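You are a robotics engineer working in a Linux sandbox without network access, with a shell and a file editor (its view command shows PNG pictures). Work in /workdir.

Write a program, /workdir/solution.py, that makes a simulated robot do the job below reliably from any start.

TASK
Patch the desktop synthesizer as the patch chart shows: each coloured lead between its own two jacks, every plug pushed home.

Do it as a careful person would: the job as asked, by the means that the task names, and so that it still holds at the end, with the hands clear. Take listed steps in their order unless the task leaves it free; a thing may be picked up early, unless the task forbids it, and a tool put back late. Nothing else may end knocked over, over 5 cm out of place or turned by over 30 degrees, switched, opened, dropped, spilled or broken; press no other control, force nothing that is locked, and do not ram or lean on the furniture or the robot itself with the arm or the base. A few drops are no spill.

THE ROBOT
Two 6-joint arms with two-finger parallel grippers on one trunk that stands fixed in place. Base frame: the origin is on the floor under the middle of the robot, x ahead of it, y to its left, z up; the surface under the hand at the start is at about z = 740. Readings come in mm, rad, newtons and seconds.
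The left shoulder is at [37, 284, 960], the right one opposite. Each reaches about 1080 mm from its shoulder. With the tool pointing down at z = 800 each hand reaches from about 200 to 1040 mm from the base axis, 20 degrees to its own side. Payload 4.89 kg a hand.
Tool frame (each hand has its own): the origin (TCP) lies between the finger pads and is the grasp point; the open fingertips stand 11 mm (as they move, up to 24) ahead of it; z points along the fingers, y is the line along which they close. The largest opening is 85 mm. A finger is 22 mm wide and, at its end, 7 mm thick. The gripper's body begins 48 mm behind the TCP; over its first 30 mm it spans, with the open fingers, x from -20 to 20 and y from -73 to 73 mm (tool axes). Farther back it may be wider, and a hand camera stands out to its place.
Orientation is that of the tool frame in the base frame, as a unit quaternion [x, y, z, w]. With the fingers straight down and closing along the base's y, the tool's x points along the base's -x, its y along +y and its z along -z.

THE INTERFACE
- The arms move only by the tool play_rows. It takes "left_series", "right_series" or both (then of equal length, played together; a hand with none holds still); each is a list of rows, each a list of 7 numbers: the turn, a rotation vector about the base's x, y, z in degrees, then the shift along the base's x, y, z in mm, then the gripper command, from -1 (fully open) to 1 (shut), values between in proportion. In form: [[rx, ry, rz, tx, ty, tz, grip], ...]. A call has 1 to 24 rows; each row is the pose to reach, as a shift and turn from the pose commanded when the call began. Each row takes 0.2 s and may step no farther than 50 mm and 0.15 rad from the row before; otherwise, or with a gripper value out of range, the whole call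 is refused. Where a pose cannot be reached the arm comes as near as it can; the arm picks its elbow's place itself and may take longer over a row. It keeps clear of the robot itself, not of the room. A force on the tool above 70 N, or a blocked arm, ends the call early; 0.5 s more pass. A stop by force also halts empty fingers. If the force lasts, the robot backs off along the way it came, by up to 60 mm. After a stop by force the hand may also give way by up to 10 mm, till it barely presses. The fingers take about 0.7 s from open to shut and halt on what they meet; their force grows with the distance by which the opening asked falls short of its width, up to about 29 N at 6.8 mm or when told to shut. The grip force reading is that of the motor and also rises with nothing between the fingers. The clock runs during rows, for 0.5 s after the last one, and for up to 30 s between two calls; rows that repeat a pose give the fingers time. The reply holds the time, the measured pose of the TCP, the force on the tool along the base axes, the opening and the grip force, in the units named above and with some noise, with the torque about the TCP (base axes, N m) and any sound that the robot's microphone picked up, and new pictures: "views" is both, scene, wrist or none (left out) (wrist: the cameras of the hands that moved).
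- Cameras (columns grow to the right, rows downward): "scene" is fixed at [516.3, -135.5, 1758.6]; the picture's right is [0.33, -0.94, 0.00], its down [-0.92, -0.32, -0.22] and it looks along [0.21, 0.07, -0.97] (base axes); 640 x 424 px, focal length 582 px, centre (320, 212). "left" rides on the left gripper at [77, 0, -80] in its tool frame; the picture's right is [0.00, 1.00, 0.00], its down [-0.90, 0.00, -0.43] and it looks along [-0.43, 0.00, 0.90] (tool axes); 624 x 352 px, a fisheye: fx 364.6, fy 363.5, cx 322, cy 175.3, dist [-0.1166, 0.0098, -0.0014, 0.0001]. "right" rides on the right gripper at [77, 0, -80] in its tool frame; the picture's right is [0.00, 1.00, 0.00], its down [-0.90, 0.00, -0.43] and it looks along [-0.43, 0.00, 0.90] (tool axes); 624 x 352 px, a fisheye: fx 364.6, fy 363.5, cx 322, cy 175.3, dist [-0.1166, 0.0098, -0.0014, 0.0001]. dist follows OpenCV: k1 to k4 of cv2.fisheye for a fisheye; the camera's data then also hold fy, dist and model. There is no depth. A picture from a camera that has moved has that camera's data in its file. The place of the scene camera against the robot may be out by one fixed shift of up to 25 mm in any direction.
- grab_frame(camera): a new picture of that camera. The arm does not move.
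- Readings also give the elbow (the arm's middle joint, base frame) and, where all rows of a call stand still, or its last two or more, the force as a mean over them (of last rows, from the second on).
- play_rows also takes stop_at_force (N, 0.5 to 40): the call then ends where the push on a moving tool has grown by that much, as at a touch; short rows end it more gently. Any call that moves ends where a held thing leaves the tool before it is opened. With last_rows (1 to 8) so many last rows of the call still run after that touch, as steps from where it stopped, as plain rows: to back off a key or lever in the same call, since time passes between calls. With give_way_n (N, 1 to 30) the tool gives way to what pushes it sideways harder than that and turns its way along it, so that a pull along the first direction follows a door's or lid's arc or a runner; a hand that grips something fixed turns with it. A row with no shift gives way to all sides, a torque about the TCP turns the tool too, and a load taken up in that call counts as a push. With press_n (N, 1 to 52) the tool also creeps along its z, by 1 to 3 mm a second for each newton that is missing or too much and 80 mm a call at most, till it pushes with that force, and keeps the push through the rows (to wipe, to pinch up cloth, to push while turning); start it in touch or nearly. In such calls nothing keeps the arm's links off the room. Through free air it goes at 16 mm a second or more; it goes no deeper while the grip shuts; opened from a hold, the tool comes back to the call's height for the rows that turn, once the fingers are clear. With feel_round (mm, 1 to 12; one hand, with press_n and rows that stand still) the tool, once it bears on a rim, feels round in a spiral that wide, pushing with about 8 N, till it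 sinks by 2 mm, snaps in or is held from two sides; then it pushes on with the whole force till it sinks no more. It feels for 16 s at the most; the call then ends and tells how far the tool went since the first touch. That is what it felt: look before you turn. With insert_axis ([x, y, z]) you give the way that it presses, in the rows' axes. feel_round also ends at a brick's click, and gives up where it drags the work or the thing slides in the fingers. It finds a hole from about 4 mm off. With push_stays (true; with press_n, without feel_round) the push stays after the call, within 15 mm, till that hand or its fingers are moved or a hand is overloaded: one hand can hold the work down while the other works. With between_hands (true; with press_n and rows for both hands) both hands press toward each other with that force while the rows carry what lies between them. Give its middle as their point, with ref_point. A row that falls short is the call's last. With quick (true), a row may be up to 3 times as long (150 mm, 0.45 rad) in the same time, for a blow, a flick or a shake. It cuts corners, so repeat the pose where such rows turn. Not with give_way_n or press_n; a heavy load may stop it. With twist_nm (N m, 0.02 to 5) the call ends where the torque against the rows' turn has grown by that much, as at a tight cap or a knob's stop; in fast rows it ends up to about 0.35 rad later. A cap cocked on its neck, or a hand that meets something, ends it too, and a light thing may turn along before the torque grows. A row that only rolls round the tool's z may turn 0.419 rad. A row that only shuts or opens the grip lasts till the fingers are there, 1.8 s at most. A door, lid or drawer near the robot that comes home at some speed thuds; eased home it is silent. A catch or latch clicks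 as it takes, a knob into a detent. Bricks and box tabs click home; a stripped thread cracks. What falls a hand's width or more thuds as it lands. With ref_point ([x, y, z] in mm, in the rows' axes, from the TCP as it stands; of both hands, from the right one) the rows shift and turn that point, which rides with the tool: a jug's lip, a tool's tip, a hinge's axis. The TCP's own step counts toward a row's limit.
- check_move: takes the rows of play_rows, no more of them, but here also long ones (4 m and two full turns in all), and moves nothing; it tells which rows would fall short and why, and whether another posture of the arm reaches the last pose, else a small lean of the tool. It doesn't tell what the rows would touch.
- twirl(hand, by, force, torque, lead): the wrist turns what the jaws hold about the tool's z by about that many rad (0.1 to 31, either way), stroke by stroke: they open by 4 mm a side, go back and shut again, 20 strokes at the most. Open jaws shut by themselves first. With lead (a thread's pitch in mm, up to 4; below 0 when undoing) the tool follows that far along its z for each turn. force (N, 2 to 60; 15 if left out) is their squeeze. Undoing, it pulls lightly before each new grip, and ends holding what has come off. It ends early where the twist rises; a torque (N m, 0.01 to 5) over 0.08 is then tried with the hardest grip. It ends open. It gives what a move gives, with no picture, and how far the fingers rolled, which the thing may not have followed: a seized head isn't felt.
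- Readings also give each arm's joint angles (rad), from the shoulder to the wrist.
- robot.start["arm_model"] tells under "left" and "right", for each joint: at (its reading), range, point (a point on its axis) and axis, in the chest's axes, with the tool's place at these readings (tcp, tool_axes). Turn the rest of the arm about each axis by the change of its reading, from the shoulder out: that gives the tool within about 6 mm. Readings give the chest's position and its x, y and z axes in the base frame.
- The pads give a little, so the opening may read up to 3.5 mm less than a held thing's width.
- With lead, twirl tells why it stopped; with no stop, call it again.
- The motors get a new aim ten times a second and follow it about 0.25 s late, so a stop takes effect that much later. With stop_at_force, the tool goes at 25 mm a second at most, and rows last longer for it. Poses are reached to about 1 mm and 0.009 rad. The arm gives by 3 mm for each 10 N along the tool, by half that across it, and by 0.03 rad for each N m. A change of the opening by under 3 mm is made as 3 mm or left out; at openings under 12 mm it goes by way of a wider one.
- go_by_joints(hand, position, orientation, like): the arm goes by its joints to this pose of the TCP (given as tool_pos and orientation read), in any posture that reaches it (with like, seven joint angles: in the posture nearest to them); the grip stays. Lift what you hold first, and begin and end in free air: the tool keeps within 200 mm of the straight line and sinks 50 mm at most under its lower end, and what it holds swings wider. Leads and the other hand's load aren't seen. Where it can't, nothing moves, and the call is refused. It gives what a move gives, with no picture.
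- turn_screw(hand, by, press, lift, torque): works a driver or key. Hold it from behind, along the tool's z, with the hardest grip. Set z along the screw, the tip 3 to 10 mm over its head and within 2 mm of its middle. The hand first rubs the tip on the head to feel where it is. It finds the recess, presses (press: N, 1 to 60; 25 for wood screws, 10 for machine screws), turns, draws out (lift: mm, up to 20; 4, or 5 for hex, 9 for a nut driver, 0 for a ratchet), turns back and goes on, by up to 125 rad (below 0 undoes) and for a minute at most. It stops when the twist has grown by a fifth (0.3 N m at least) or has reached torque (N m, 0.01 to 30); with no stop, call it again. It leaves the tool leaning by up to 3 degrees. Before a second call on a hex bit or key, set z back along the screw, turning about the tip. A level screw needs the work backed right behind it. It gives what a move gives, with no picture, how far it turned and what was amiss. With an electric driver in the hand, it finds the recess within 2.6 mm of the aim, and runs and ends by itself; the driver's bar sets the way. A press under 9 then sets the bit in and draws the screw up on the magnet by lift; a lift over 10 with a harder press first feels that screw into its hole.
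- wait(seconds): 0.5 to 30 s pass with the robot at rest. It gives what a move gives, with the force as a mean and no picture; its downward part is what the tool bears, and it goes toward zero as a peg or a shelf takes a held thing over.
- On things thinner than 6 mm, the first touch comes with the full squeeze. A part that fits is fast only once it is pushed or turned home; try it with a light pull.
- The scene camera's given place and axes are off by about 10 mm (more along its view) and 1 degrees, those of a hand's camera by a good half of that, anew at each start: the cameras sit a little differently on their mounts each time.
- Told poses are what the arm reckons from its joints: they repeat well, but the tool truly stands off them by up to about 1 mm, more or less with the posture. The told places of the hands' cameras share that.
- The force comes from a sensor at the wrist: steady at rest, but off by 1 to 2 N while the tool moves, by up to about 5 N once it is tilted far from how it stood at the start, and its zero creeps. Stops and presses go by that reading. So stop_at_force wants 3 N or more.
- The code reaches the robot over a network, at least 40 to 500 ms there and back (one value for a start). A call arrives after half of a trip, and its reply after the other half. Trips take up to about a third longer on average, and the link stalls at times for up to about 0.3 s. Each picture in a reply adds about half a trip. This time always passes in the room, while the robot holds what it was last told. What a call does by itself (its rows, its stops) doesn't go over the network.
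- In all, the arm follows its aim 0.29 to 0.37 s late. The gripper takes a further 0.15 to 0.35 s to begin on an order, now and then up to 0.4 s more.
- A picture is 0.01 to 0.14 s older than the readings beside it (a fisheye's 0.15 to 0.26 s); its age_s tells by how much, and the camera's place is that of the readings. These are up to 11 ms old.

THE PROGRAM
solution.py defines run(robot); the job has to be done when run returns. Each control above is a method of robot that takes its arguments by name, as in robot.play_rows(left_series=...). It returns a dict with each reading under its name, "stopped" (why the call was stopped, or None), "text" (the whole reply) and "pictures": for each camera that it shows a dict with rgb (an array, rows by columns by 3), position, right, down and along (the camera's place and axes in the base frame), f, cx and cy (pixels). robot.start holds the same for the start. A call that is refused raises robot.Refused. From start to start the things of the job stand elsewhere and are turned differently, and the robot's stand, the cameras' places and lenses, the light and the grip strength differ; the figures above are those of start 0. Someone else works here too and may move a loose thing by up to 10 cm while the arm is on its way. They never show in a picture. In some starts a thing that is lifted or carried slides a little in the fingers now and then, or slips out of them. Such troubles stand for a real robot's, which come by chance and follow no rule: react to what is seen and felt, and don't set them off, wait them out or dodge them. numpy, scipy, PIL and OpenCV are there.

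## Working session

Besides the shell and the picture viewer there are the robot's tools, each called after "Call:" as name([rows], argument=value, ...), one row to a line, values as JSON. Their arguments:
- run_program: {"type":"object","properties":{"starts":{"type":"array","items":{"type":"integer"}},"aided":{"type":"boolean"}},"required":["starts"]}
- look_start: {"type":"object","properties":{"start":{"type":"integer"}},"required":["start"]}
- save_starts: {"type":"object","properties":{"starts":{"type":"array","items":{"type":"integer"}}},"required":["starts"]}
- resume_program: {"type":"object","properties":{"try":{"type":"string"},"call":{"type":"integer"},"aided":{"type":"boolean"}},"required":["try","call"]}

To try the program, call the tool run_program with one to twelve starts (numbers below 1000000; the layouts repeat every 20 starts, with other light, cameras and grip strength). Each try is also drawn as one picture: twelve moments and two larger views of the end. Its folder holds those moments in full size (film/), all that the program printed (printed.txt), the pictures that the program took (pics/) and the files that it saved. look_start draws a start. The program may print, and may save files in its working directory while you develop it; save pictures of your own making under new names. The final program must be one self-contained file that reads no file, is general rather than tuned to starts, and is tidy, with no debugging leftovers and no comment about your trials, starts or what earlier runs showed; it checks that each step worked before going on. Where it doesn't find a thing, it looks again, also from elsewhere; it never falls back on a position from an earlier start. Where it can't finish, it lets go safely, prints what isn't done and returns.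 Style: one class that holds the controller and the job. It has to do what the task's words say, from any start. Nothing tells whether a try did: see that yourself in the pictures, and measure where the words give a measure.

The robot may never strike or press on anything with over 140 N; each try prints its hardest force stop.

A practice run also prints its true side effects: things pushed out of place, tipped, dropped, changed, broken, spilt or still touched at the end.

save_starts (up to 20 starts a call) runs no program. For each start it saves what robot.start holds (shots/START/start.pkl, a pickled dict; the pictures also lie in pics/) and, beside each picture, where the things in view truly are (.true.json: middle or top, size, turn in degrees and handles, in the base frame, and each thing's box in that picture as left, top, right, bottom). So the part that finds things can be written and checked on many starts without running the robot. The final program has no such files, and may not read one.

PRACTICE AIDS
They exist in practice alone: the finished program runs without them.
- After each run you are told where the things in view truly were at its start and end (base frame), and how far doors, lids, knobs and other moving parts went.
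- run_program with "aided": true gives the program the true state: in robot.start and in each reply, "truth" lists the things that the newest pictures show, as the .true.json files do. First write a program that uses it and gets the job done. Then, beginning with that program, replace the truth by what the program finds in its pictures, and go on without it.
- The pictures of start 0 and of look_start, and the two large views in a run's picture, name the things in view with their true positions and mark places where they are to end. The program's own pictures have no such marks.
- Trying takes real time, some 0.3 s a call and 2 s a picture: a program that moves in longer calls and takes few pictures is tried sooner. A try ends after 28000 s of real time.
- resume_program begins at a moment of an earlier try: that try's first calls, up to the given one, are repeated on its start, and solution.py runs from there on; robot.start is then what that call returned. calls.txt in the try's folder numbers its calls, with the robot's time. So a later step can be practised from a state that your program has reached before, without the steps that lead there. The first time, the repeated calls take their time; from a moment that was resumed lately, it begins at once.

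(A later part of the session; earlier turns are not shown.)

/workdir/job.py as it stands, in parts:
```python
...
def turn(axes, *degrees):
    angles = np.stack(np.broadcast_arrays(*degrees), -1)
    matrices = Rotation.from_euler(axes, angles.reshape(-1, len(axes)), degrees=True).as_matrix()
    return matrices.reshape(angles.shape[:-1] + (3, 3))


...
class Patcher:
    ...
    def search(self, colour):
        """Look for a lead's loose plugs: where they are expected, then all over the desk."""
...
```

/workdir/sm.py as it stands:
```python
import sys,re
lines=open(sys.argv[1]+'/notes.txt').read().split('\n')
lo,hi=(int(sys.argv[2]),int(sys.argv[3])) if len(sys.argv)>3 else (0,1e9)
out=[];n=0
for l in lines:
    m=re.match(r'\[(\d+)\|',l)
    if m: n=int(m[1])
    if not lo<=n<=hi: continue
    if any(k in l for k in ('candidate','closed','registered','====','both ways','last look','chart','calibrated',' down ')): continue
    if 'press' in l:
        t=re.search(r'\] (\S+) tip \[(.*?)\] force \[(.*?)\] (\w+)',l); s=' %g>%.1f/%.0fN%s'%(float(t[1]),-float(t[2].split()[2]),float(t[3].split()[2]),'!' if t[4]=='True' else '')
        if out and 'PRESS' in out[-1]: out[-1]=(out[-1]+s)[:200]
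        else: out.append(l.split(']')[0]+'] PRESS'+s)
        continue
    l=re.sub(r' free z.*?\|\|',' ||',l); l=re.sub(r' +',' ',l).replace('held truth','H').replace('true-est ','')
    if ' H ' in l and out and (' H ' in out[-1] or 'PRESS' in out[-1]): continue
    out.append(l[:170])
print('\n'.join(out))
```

View /workdir/tmp/a.png

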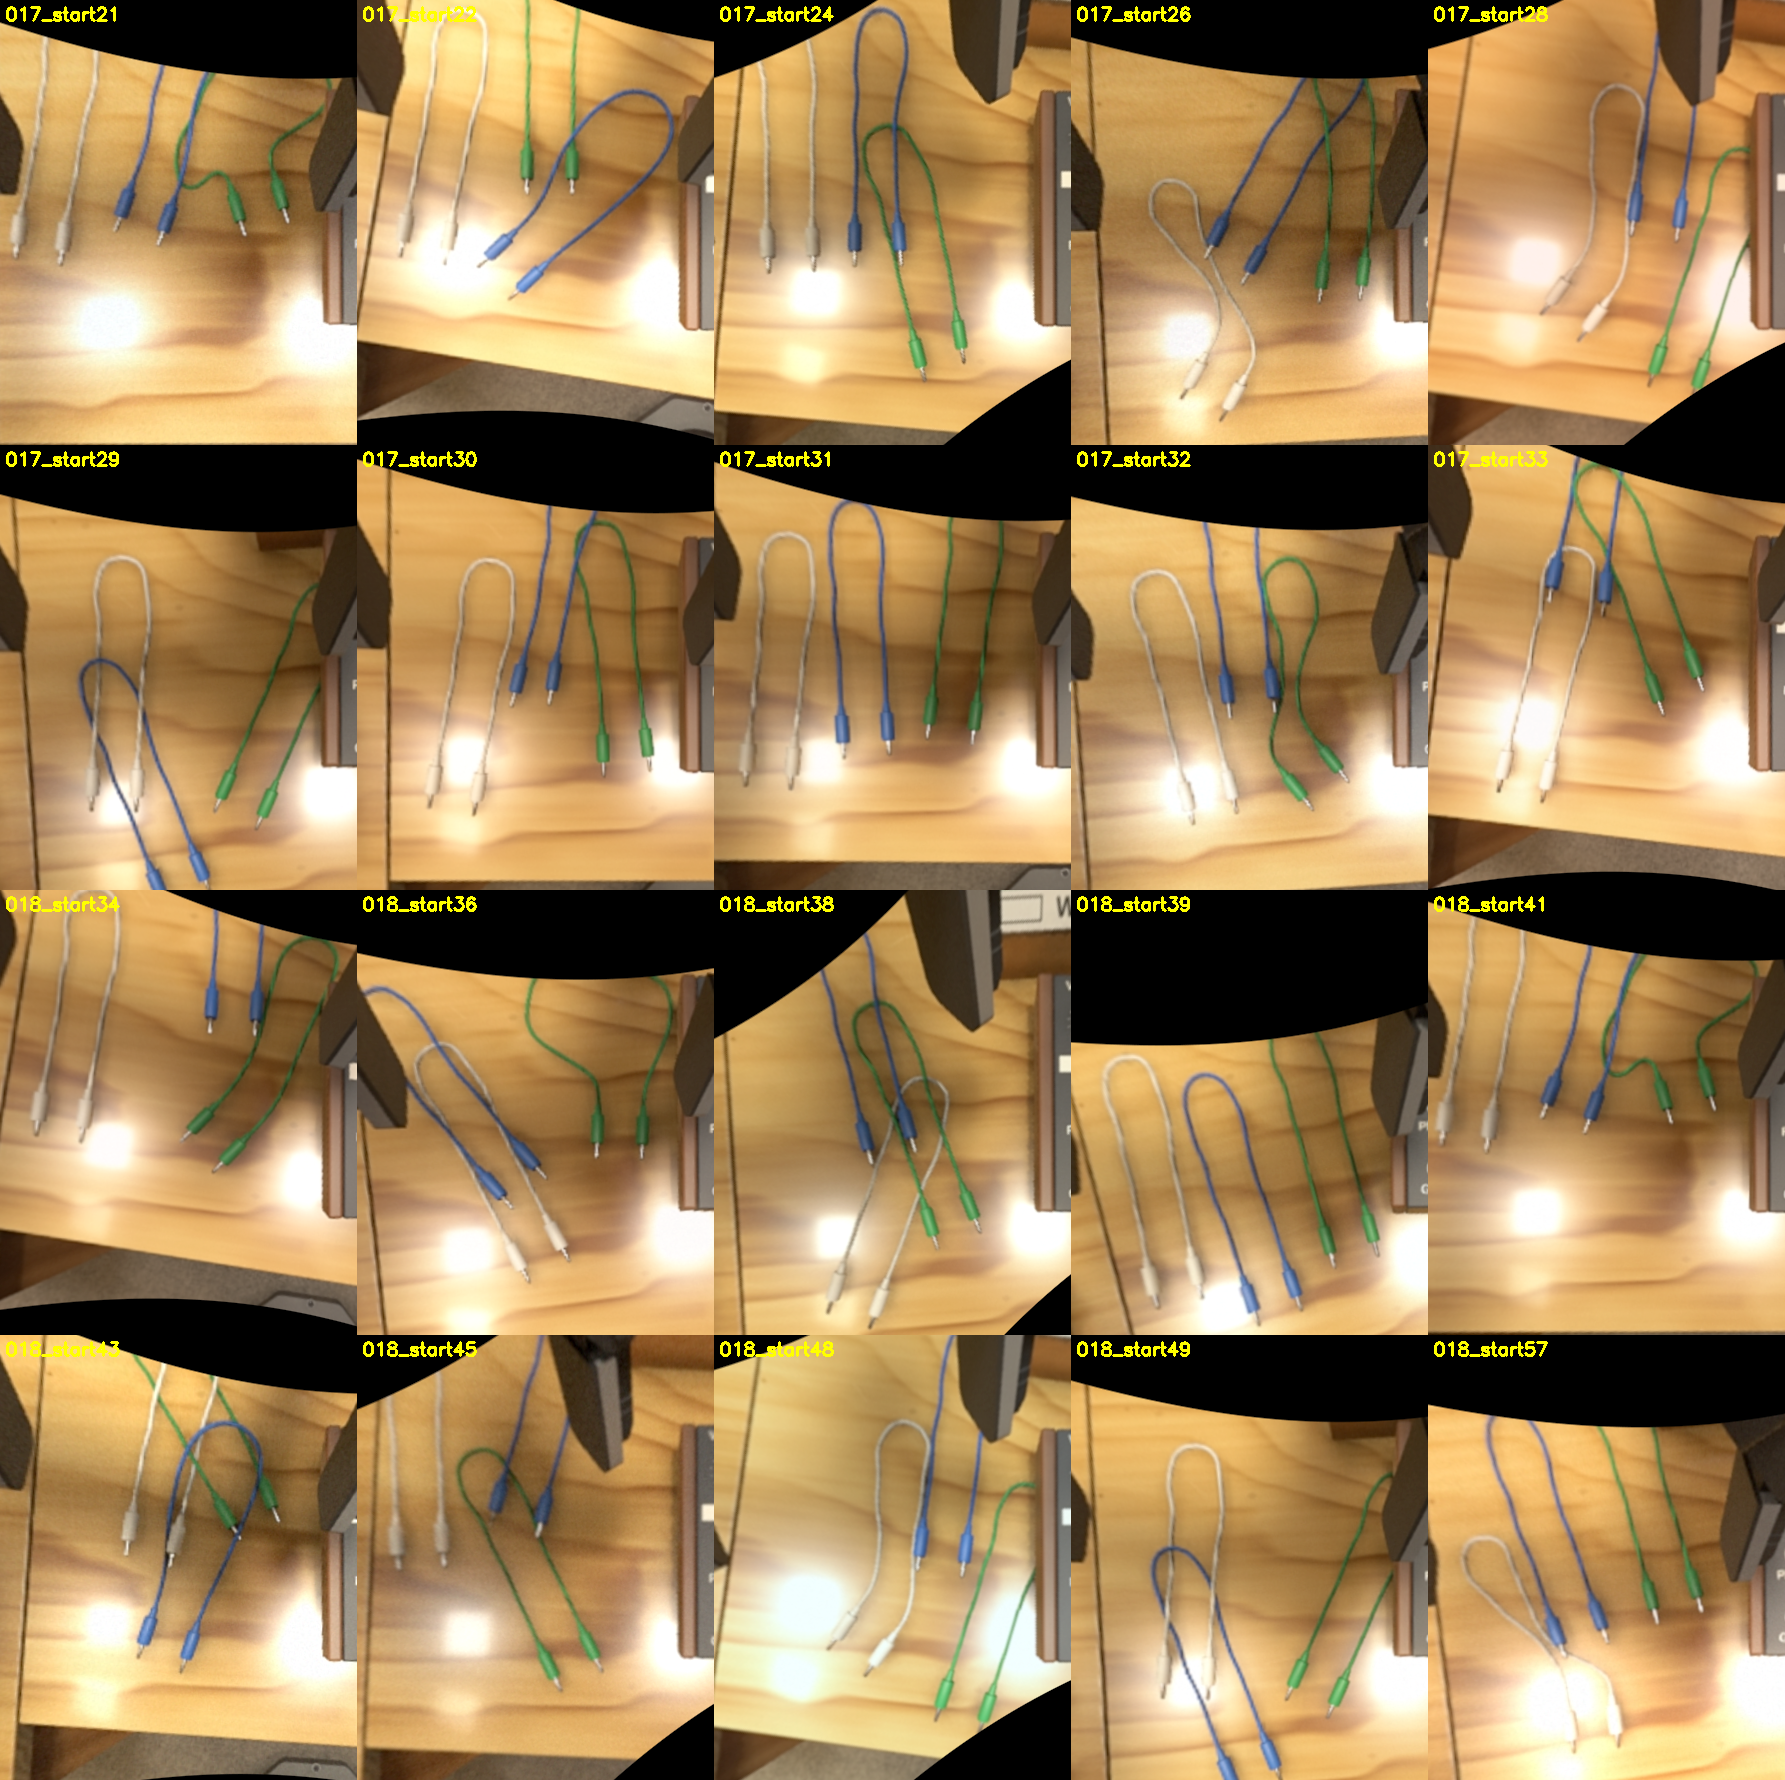

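```bash
cd /workdir && cat > t26.py <<'E'
import sys,glob,re,numpy as np
from job import *
np.set_printoptions(precision=0,suppress=True)
for d in sorted(sum([glob.glob('runs/%s*'%a) for a in sys.argv[1:]],[])):
    L=open(d+'/notes.txt').read().split('\n'); synth=None; place=None
    for l in L:
        if 'calibrated' in l:
            synth=np.array(list(map(float,re.findall(r'\[([^\[\]|]*)\]',l)[-1].split())))
        if 'relocated' in l:
            synth=np.array(list(map(float,re.findall(r'\[([^\[\]|]*)\]',l)[-1].split())))
        if '====' in l: col=l.split()[-1]
        m=re.search(r' place \[(.*?)\] (\d+)',l)
        if m: place=(np.array(list(map(float,m[1].split()))),int(m[2]),col); ins=''
        m=re.search(r'insert \w+ (\(.*?\))',l)
        if m and place: ins=m[1]
        m=re.search(r'examined (\w+) mid \[(.*?)\] head (\S+) el (\S+)',l)
        if m and place:
            p=np.array(list(map(float,m[2].split()))); ax=turn('z',synth[3])
            print(d[5:],place[2],ins,'plan',(place[0]-synth[:3])@ax,place[1],'-> got',(p-synth[:3])@ax,m[3],'el',m[4],'' if m[1]==place[2] else 'OTHER'); place=None
E
python3 t26.py 017 018
```

```text
017_start21 red (1, 0) plan [ -30. -105.    6.] 150 -> got [   8. -129.    6.] 216 el 0.0 
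017_start21 green (5, 0) plan [-15.   0.   6.] 180 -> got [-0. 14. 10.] 184 el -10.8 
017_start22 red (1, 0) plan [ -15. -105.    6.] 150 -> got [   9. -147.    6.] 195 el 0.0 
017_start22 red  plan [-15. -45.   6.] 180 -> got [-76. -38.   6.] 193 el 0.0 
017_start22 green (5, 0) plan [-15.  15.   6.] 180 -> got [ 7. 26.  6.] 142 el 0.0 
017_start22 blue (3, 0) plan [ 30. 270. -44.] 180 -> got [ 38. 238. -35.] 105 el -27.4 
017_start22 yellow (4, 0) plan [ -60. -285.  -44.] 180 -> got [ -72. -248.  -44.] 229 el 0.0 
017_start24 red (1, 0) plan [ -30. -105.    6.] 120 -> got [-72. -95.   6.] 210 el 0.0 
017_start24 green (5, 0) plan [-30.  -0.   6.] 180 -> got [-14. -20.   6.] 142 el 0.0 
017_start26 red (1, 0) plan [ -45. -105.    6.] 150 -> got [ -20. -107.    6.] 215 el 0.0 
017_start26 green (5, 0) plan [-15.   0.   6.] 180 -> got [ 2. -7.  6.] 124 el 0.0 
017_start28 red (1, 0) plan [-255.   75.  -43.] 180 -> got [-68.  54.   6.] 25 el 0.0 
017_start28 red (1, 0) plan [-135.  300.  -43.] 180 -> got [-145.  326.  -43.] 176 el 0.0 
017_start28 green (5, 0) plan [-135. -270.  -43.] 150 -> got [-163. -257.  -43.] 219 el 0.0 
017_start28 blue (3, 0) plan [-195.  150.  -43.] 240 -> got [-168.  120.  -36.] 161 el -24.2 
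017_start28 yellow  plan [-135. -285.  -43.] 180 -> got [-134. -287.  -41.] 182 el -12.7 
017_start28 yellow (4, 0) plan [-165. -240.  -43.] 180 -> got [-158. -194.  -40.] 251 el -15.3 
017_start28 white (3, 1) plan [-120.  270.  -43.] 180 -> got [-108.  253.  -43.] 118 el 0.0 
017_start28 white  plan [-165.  225.  -43.] 120 -> got [-152.  213.  -40.] 116 el 2.0 
017_start29 red (1, 0) plan [-15. 315. -44.] 90 -> got [  9. 333. -44.] 107 el 0.0 
017_start29 green (5, 0) plan [-210.   60.  -44.] 120 -> got [-182.   54.  -41.] 140 el -16.0 
017_start29 yellow  plan [-165. -300.  -44.] 180 -> got [-161. -301.  -39.] 173 el 7.0 
017_start29 yellow  plan [-105. -270.  -44.] 180 -> got [-104. -269.  -44.] 229 el 0.0 
017_start29 yellow  plan [ -45. -270.  -44.] 180 -> got [ -43. -243.  -44.] 188 el 0.0 
017_start29 white (3, 1) plan [-195.  210.  -44.] 180 -> got [-168.  188.  -44.] 168 el 0.0 
017_start30 red (1, 0) plan [ -15. -105.    6.] 180 -> got [  29. -142.    6.] 200 el 0.0 
017_start30 green (5, 0) plan [-15.  -0.   6.] 180 -> got [  7. -17.   6.] 164 el 0.0 
017_start31 red (1, 0) plan [ -15. -105.    6.] 180 -> got [  11. -102.    6.] 229 el 0.0 
017_start31 green (5, 0) plan [-15.  -0.   6.] 180 -> got [ -3. -16.   6.] 134 el 0.0 
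017_start31 yellow (4, 0) plan [-105. -270.  -44.] 180 -> got [ -98. -246.  -44.] 215 el 0.0 
017_start32 red (1, 0) plan [ -45. -105.    6.] 180 -> got [-17. -97.   6.] 208 el 0.0 
017_start32 green (5, 0) plan [-30.  -0.   6.] 180 -> got [  1. -13.   6.] 189 el 0.0 
017_start33 red (1, 0) plan [-60. 300. -44.] 180 -> got [-74. 314. -44.] 150 el 0.0 
017_start33 green (5, 0) plan [-30.   0.   6.] 210 -> got [-15. -16.   6.] 144 el 0.0 
017_start33 blue (3, 0) plan [-15. 255. -44.] 210 -> got [ 37. 184. -42.] 345 el -24.1 
017_start33 blue  plan [ 45. 240. -44.] 300 -> got [ 36. 239. -44.] 198 el 0.0 
018_start34 red (1, 0) plan [ -15. -105.    6.] 150 -> got [  15. -130.    6.] 228 el 0.0 
018_start34 green (5, 0) plan [-30.   0.   6.] 180 -> got [-13. -20.   6.] 142 el 0.0 
018_start34 blue  plan [ 15. 240. -44.] 210 -> got [ 16. 239. -44.] 177 el 0.0 
018_start36 red (1, 0) plan [ -30. -105.    6.] 180 -> got [  -5. -103.    6.] 215 el 0.0 
018_start36 green (5, 0) plan [-15.   0.   6.] 180 -> got [  7. -10.   6.] 156 el 0.0 
018_start36 green  plan [  -2. -300.  -44.] 180 -> got [35.  2.  6.] 125 el 0.0 
018_start36 green (5, 0) plan [-45.  15.   6.] 150 -> got [-3. -7.  6.] 144 el 0.0 
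018_start36 blue (3, 0) plan [-30. 255. -44.] 210 -> got [-43. 202. -33.] 130 el -36.6 
018_start36 yellow (4, 0) plan [ -45. -285.  -44.] 180 -> got [ -51. -291.  -44.] 257 el 0.0 
018_start38 red (1, 0) plan [ -30. -105.    6.] 120 -> got [-69. -82.   6.] 190 el 0.0 
018_start38 green (5, 0) plan [-45.   0.   6.] 300 -> got [-27. -11.   6.] 269 el 0.0 
018_start38 green  plan [-108. -300.  -44.] 240 -> got [-106. -294.  -42.] 235 el -15.8 
018_start38 blue  plan [-60. 255. -44.] 210 -> got [-18. 115.  17.] 141 el -31.2 
018_start38 blue (3, 0) plan [-120.  225.  -44.] 210 -> got [-110.  227.  -44.] 140 el 0.0 
018_start38 yellow  plan [ -90. -270.  -44.] 180 -> got [ -84. -266.  -44.] 226 el 0.0 
018_start39 red (1, 0) plan [ -30. -105.    6.] 150 -> got [  -4. -113.    6.] 179 el 0.0 
018_start39 green (5, 0) plan [-30. -15.   6.] 240 -> got [-37.  -8.   6.] 131 el 0.0 
018_start41 red (1, 0) plan [ -30. -105.    6.] 150 -> got [  -1. -119.    6.] 205 el 0.0 
018_start41 green (5, 0) plan [-15.  -0.   6.] 180 -> got [-1. 14. 10.] 183 el -11.0 
018_start43 red (1, 0) plan [ -15. -105.    6.] 180 -> got [  14. -143.    6.] 189 el 0.0 
018_start43 green (5, 0) plan [-15.   0.   6.] 180 -> got [11. -0.  6.] 152 el 0.0 
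018_start43 yellow (4, 0) plan [ -75. -285.  -43.] 180 -> got [ -59. -288.  -41.] 275 el -15.4 
018_start45 red (1, 0) plan [ -30. -105.    6.] 240 -> got [ -11. -205.  -38.] 225 el -27.9 
018_start45 green  plan [-105.  255.  -43.] 210 -> got [-123.   59.  -28.] 152 el -43.8 
018_start45 green  plan [-105.  315.  -43.] 150 -> got [-107.  316.  -43.] 190 el 0.0 
018_start45 green (5, 0) plan [-45.   0.   6.] 180 -> got [-105.  -18.  -28.] 108 el -52.2 
018_start45 yellow (4, 0) plan [-105. -270.  -43.] 180 -> got [ -85. -255.  -43.] 189 el 6.4 
018_start45 white  plan [-75. 345. -43.] 150 -> got [-74. 345. -43.] 153 el 0.0 
018_start48 red (1, 0) plan [ -30. -105.    6.] 120 -> got [ -55. -126.    6.] 227 el 0.0 
018_start48 green (5, 0) plan [-30.  -0.   6.] 90 -> got [-60. -37.   6.] 125 el 0.0 
018_start48 blue (3, 0) plan [-30. 255. -43.] 210 -> got [ -7. 231. -43.] 153 el 0.0 
018_start49 red (1, 0) plan [ -30. -105.    6.] 240 -> got [ -22. -106.    6.] 234 el 0.0 
018_start49 green (5, 0) plan [-30.   0.   6.] 90 -> got [-51.  -9.   6.] 119 el 0.0 
018_start57 red (1, 0) plan [ -30. -105.    6.] 180 -> got [ -24. -101.    6.] 169 el 0.0 
018_start57 green (5, 0) plan [-30.  -0.   6.] 180 -> got [ -9. -12.   6.] 158 el 0.0 
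018_start57 white (3, 1) plan [-135.  255.  -44.] 210 -> got [-112.  261.  -44.] 151 el 0.0 
```

```bash
cd /workdir && python3 sm.py runs/018_start38 215 236; python3 sm.py runs/018_start45 100 142; sed -n '229,233p' runs/018_start38/calls.txt | cut -c1-300; sed -n '115,120p;135,139p' runs/018_start45/calls.txt | cut -c1-300; grep -h "calibrated\|chart" runs/018_start38/notes.txt runs/018_start45/notes.txt | cut -c1-160
```

```text
[221|632|v65] examined blue mid [775.5 76. 753.5] head 177 el -19.4 sc 0.91 [0.89 0.89] || blu along -1.6 side 0.8 z 2.8 tilt 68
[221|632|v65] grasp left slant 80 depth 8 side_z 0.00 cost -9.5
[227|650|v65] place [778.76 160.95 745.9 ] 210 bare 1.00 rating 0.81 beyond 9.48
[228|660|v65] route 0.00 (0, 0)
[231|675|v65] PLAY a move fell short (None)
[231|675|v65] TROUBLE advance a move fell short (None)
[231|675|v65] TROUBLE lay_down there is no free place for the blue plug
[231|675|v65] route 0.00 (0, 0)
[104|329|v35] insert green (5, 0) yaw 2.94
[104|329|v35] route 0.00 (1, 0)
[107|345|v35] H gre [ 0.46 0.29 -0.49] tilt 1 yaw 93.00 est tilt 0.1 open 11.60
[109|348|v36] PRESS -4>-4.1/-1N 7>3.7/5N 7.5>3.8/5N 11>7.4/6N 11>7.4/5N 23.06>13.5/13N!
[115|356|v36] seat z 800.00 tilt 0
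[116|358|v36] PRESS 30.82>13.5/24N
[117|359|v36] PLAY a move fell short (None)
[117|359|v36] TROUBLE advance a move fell short (None)
[117|359|v36] place [676.67 101.35 745.9 ] 210 bare 1.00 rating 0.96 beyond 0.00
[117|359|v36] route 0.00 (50, 150)
[118|363|v36] PLAY a move fell short (stopped in row 1 (left hand): the force on the tool changed by as much as was asked; the commanded pose now lies on the row's line, 
[118|363|v36] TROUBLE lay_down a move fell short (stopped in row 1 (left hand): the force on the tool changed by as much as was asked; the commanded pose now lies on the 
[118|363|v36] route 0.00 (110, 150)
[119|364|v36] PLAY a move fell short (stopped in row 1 (left hand): the force on the tool changed by as much as was asked; the commanded pose now lies on the row's line, 
[119|364|v36] TROUBLE put_back a move fell short (stopped in row 1 (left hand): the force on the tool changed by as much as was asked; the commanded pose now lies on the 
[122|372|v37] relocated [ 794.6 -147.93 789.2 2.94] [ 794.82 -147.36 789.2 3.01] 11
[129|399|v42] examined green mid [668.7 -94.6 760.7] head 152 el -43.8 sc 0.85 [0.83 0.84] || gre along -1.2 side -0.2 z 1.3 tilt 45
[129|399|v42] grasp left slant 50 depth 8 side_z 0.15 cost -8.6
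[134|411|v43] place [ 780.63 -163.13 795.1 ] 0 bare 0.98 rating 0.96 beyond -180.93
[134|411|v43] route 0.00 (0, 0)
[137|435|v43] PLAY a move fell short (None)
[137|435|v43] TROUBLE advance a move fell short (None)
[137|435|v43] place [673.42 161.69 745.9 ] 150 bare 1.00 rating 1.00 beyond 0.00
[137|435|v43] route 0.00 (0, 0)
229 667.3 s play_rows
230 674.4 s play_rows
231 675.4 s play_rows
232 688.0 s play_rows
233 694.5 s play_rows
115 355.9 s grab_frame
116 357.5 s play_rows
117 358.9 s play_rows
118 362.8 s play_rows
119 364.2 s play_rows
120 367.0 s play_rows
135 421.8 s play_rows
136 429.7 s play_rows
137 435.4 s play_rows
138 444.6 s play_rows
139 451.3 s play_rows
[5|15|v4] calibrated left [-0.91 -0.05 13.   -0.09  1.41 -0.1 ] [823.8  -96.86 790.8   -3.27] True
[6|18|v5] chart [ 954.76 -100.5     0.31] {'red': [0, 2], 'blue': [1, 6], 'yellow': [3, 8], 'green': [9, 10], 'white': [7, 11]}
[11|34|v9] calibrated right [-5.92 -1.98  4.6   0.03 -0.28  0.31] [823.02 -98.07 789.98  -3.59] True
[5|15|v4] calibrated left [ -6.38  -1.36 -12.39  -0.4    1.09  -0.59] [ 794.61 -147.56  790.52    3.03] True
[6|19|v5] chart [ 953.95 -150.87    0.83] {'red': [0, 2], 'blue': [1, 6], 'yellow': [3, 8], 'green': [9, 10], 'white': [7, 11]}
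[11|35|v9] calibrated right [  1.74   2.37 -14.52  -0.33   0.17   0.27] [ 794.6  -147.93  789.2     2.94] True
```

```bash
cd /workdir && grep -n "def insert" -A48 runs/018_start45/solution.py | sed -n 1,75p; grep -n "def send" -A18 runs/018_start45/solution.py; grep "^\[1\(0[7-9]\|1[0-9]\|2[0-3]\)|" runs/018_start45/notes.txt | cut -c1-200; cat runs/018_start45/printed.txt
```

```text
1226:    def insert(self, hand, colour, jack):
1227-        """Feel for the jack's hole with the held plug's pin, and push till the plug snaps home."""
1228-        hold = self.hold[hand]
1229-        yaw = self.plan_insertion(hand, jack, hold)
1230-        if yaw is None:
1231-            raise RuntimeError(f"the {hand} hand can't bring the {colour} plug to its jack")
1232-        ahead, side = turn("z", yaw).T[:2]
1233-        mouth = jack_points(self.synth)[jack]
1234-
1235-        def pose(offset, depth):
1236-            return tool_pose(hold, mouth + offset + (PIN - depth) * UP, -UP, side)
1237-
1238-        def press(offset, goal):
1239-            """Aim the pin's tip at a depth; tells the depth reached, the force, and whether the plug snapped in."""
1240-            heard = self.glide(hand, pose(offset, goal), 4, rest=2)
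1241-            tcp, axes = self.pose(hand)
1242-            depth, force = (mouth - tcp - axes @ (hold.shoulder + PIN * hold.pin))[2], self.force(hand) - unloaded
1243-            self.note("  press", offset @ turn("z", yaw), goal, "tip", [0, 0, -depth], "force", force @ turn("z", yaw), "snap" in heard)
1244-            return depth, force, "snap" in heard
1245-
1246-        def push(offset, goal):
1247-            """Press on by stages, giving way to the side, till the plug is home or stuck; then ease off."""
1248-            snapped, asides = False, 0
1249-            for _ in range(20):
1250-                depth, force, snap = press(offset, goal)
1251-                snapped, entered = snapped or snap, depth > rim + 5.5
1252-                if snap: self.note("seat")
1253-                if force[2] > (25 if snapped else 32 if entered else 18):
1254-                    break
1255-                if length(force[:2]) > 1.2 and asides < 2 and not snapped:
1256-                    offset, asides = offset + np.clip(force * LEVEL / 2.5, -1.5, 1.5), asides + 1
1257-                else:
1258-                    goal, asides = goal + max(3.5, (27 - force[2]) / 1.8 * (entered and goal > rim + 9)), 0
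1259-            self.note("seat")
1260-            self.glide(hand, pose(offset, depth + 1), 6, rest=1)
1261-            return offset, entered, snapped
1262-
1263-        self.note("insert", colour, JACKS[jack], "yaw", yaw)
1264-        steep = hold_on_plug(max(np.degrees(np.arcsin(hold.pin[2])), 39), 5)
1265-        self.travel(hand, tool_pose(steep, mouth + (PIN + 32) * UP, -UP, side), 30, rest=2, picture=True)
1266-        view = self.view(hand, 150)
1267-        hold.shoulder[1] = finger_offset(view, *self.pose(hand))
1268-        mouth = self.register(view, jack)
1269-        self.glide(hand, pose(0, -14), 10, rest=2)
1270-        unloaded = self.force(hand)
1271-        lag = (pose(0, -14)[0] - self.pose(hand)[0]) * LEVEL
1272-        rim, snapped = 0, False
1273-        for x, y in PECKS if self.grips_plug(hand) and press(lag, -4)[1][2] < 3 else ():
1274-            offset = lag + x * ahead + y * side
546:    def send(self, series, **options):
547-        """One call of rows, given as a list of poses for each hand that moves; gives the reply's text."""
548-        for hand, poses in series.items():
549-            (tcp, axes), grip = self.aim[hand], 1 - 2 * self.opening[hand] / WIDE
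550-            options[hand + "_series"] = [[*np.degrees(rotvec(a @ axes.T)).tolist(), *(p - tcp).tolist(), grip]
551-                                         for p, a in poses]
552-        try:
553-            self.readings = dict(self.robot.play_rows(**options))
554-        except self.robot.Refused as refusal:
555-            raise RuntimeError(f"a move was refused ({refusal})") from refusal
556-        if self.readings["stopped"] or any(length(self.pose(h)[0] - poses[-1][0]) > 20 for h, poses in series.items()):
557-            self.aim.update({hand: self.pose(hand) for hand in series})
558-            raise RuntimeError(f"a move fell short ({self.readings['stopped']})")
559-        self.aim.update({hand: poses[-1] for hand, poses in series.items()})
560-        return self.readings["text"]
561-
562-    def play(self, hand, poses, rest=0, picture=False, rows=24, **options):
563-        """Run the hand through poses, one a row and so many rows a call, and rest for some rows at the last."""
564-        poses = list(poses) + list(poses[-1:]) * rest
[107|345|v35]     held truth gre true-est [ 0.46  0.29 -0.49] tilt 1 yaw 93.00 est tilt 0.1 open 11.60
[107|345|v36] registered [ 6  7  8  9 10 11 12 13] [0.11 0.05 1.1 ] [ 0.14  0.42 -0.08  0.46 -0.05  0.13 -0.3   0.13  0.3  -0.11 -0.04 -0.14 -0.02 -0.41  0.   -0.4   0.02  0.01  0.55]
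[109|348|v36]   press [-0.46  0.03  0.  ] -4 tip [0.   0.   4.09] force [ 0.08  0.2  -0.64] False
[110|350|v36]   press [-0.46  0.03  0.  ] 7 tip [ 0.    0.   -3.69] force [-0.29  0.32  4.72] False
[111|351|v36]   press [-0.46  0.03  0.  ] 7.50 tip [ 0.    0.   -3.79] force [-0.48  0.78  5.24] False
[112|353|v36]   press [-0.46  0.03  0.  ] 11.00 tip [ 0.    0.   -7.38] force [-0.37  1.21  5.96] False
[113|354|v36]   press [-0.61  0.51  0.  ] 11.00 tip [ 0.    0.   -7.39] force [-0.09 -0.46  5.29] False
[114|356|v36]   press [-0.61  0.51  0.  ] 23.06 tip [  0.     0.   -13.52] force [-1.08  0.29 13.03] True
[115|356|v36]   seat z 800.00 tilt 0
[116|358|v36]   press [-0.61  0.51  0.  ] 30.82 tip [  0.    0.  -13.5] force [-3.38  2.83 24.22] False
[117|359|v36] PLAY a move fell short (None)
[117|359|v36] TROUBLE advance a move fell short (None)
[117|359|v36] place [676.67 101.35 745.9 ] 210 bare 1.00 rating 0.96 beyond 0.00
[117|359|v36]     route 0.00 (50, 150)
[118|363|v36] PLAY a move fell short (stopped in row 1 (left hand): the force on the tool changed by as much as was asked; the commanded pose now lies on the row's line, as far along as the tool got)
[118|363|v36] TROUBLE lay_down a move fell short (stopped in row 1 (left hand): the force on the tool changed by as much as was asked; the commanded pose now lies on the row's line, as far along as th
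[118|363|v36]     route 0.00 (110, 150)
[119|364|v36] PLAY a move fell short (stopped in row 1 (left hand): the force on the tool changed by as much as was asked; the commanded pose now lies on the row's line, as far along as the tool got)
[119|364|v36] TROUBLE put_back a move fell short (stopped in row 1 (left hand): the force on the tool changed by as much as was asked; the commanded pose now lies on the row's line, as far along as th
[122|372|v37] relocated [ 794.6  -147.93  789.2     2.94] [ 794.82 -147.36  789.2     3.01] 11
[122|372|v37] ==== advance green
a move fell short (None)
a move fell short (stopped in row 1 (left hand): t
a move fell short (stopped in row 1 (left hand): t
a move fell short (None)
All leads are patched.
clock 1287.5 real 2367
```

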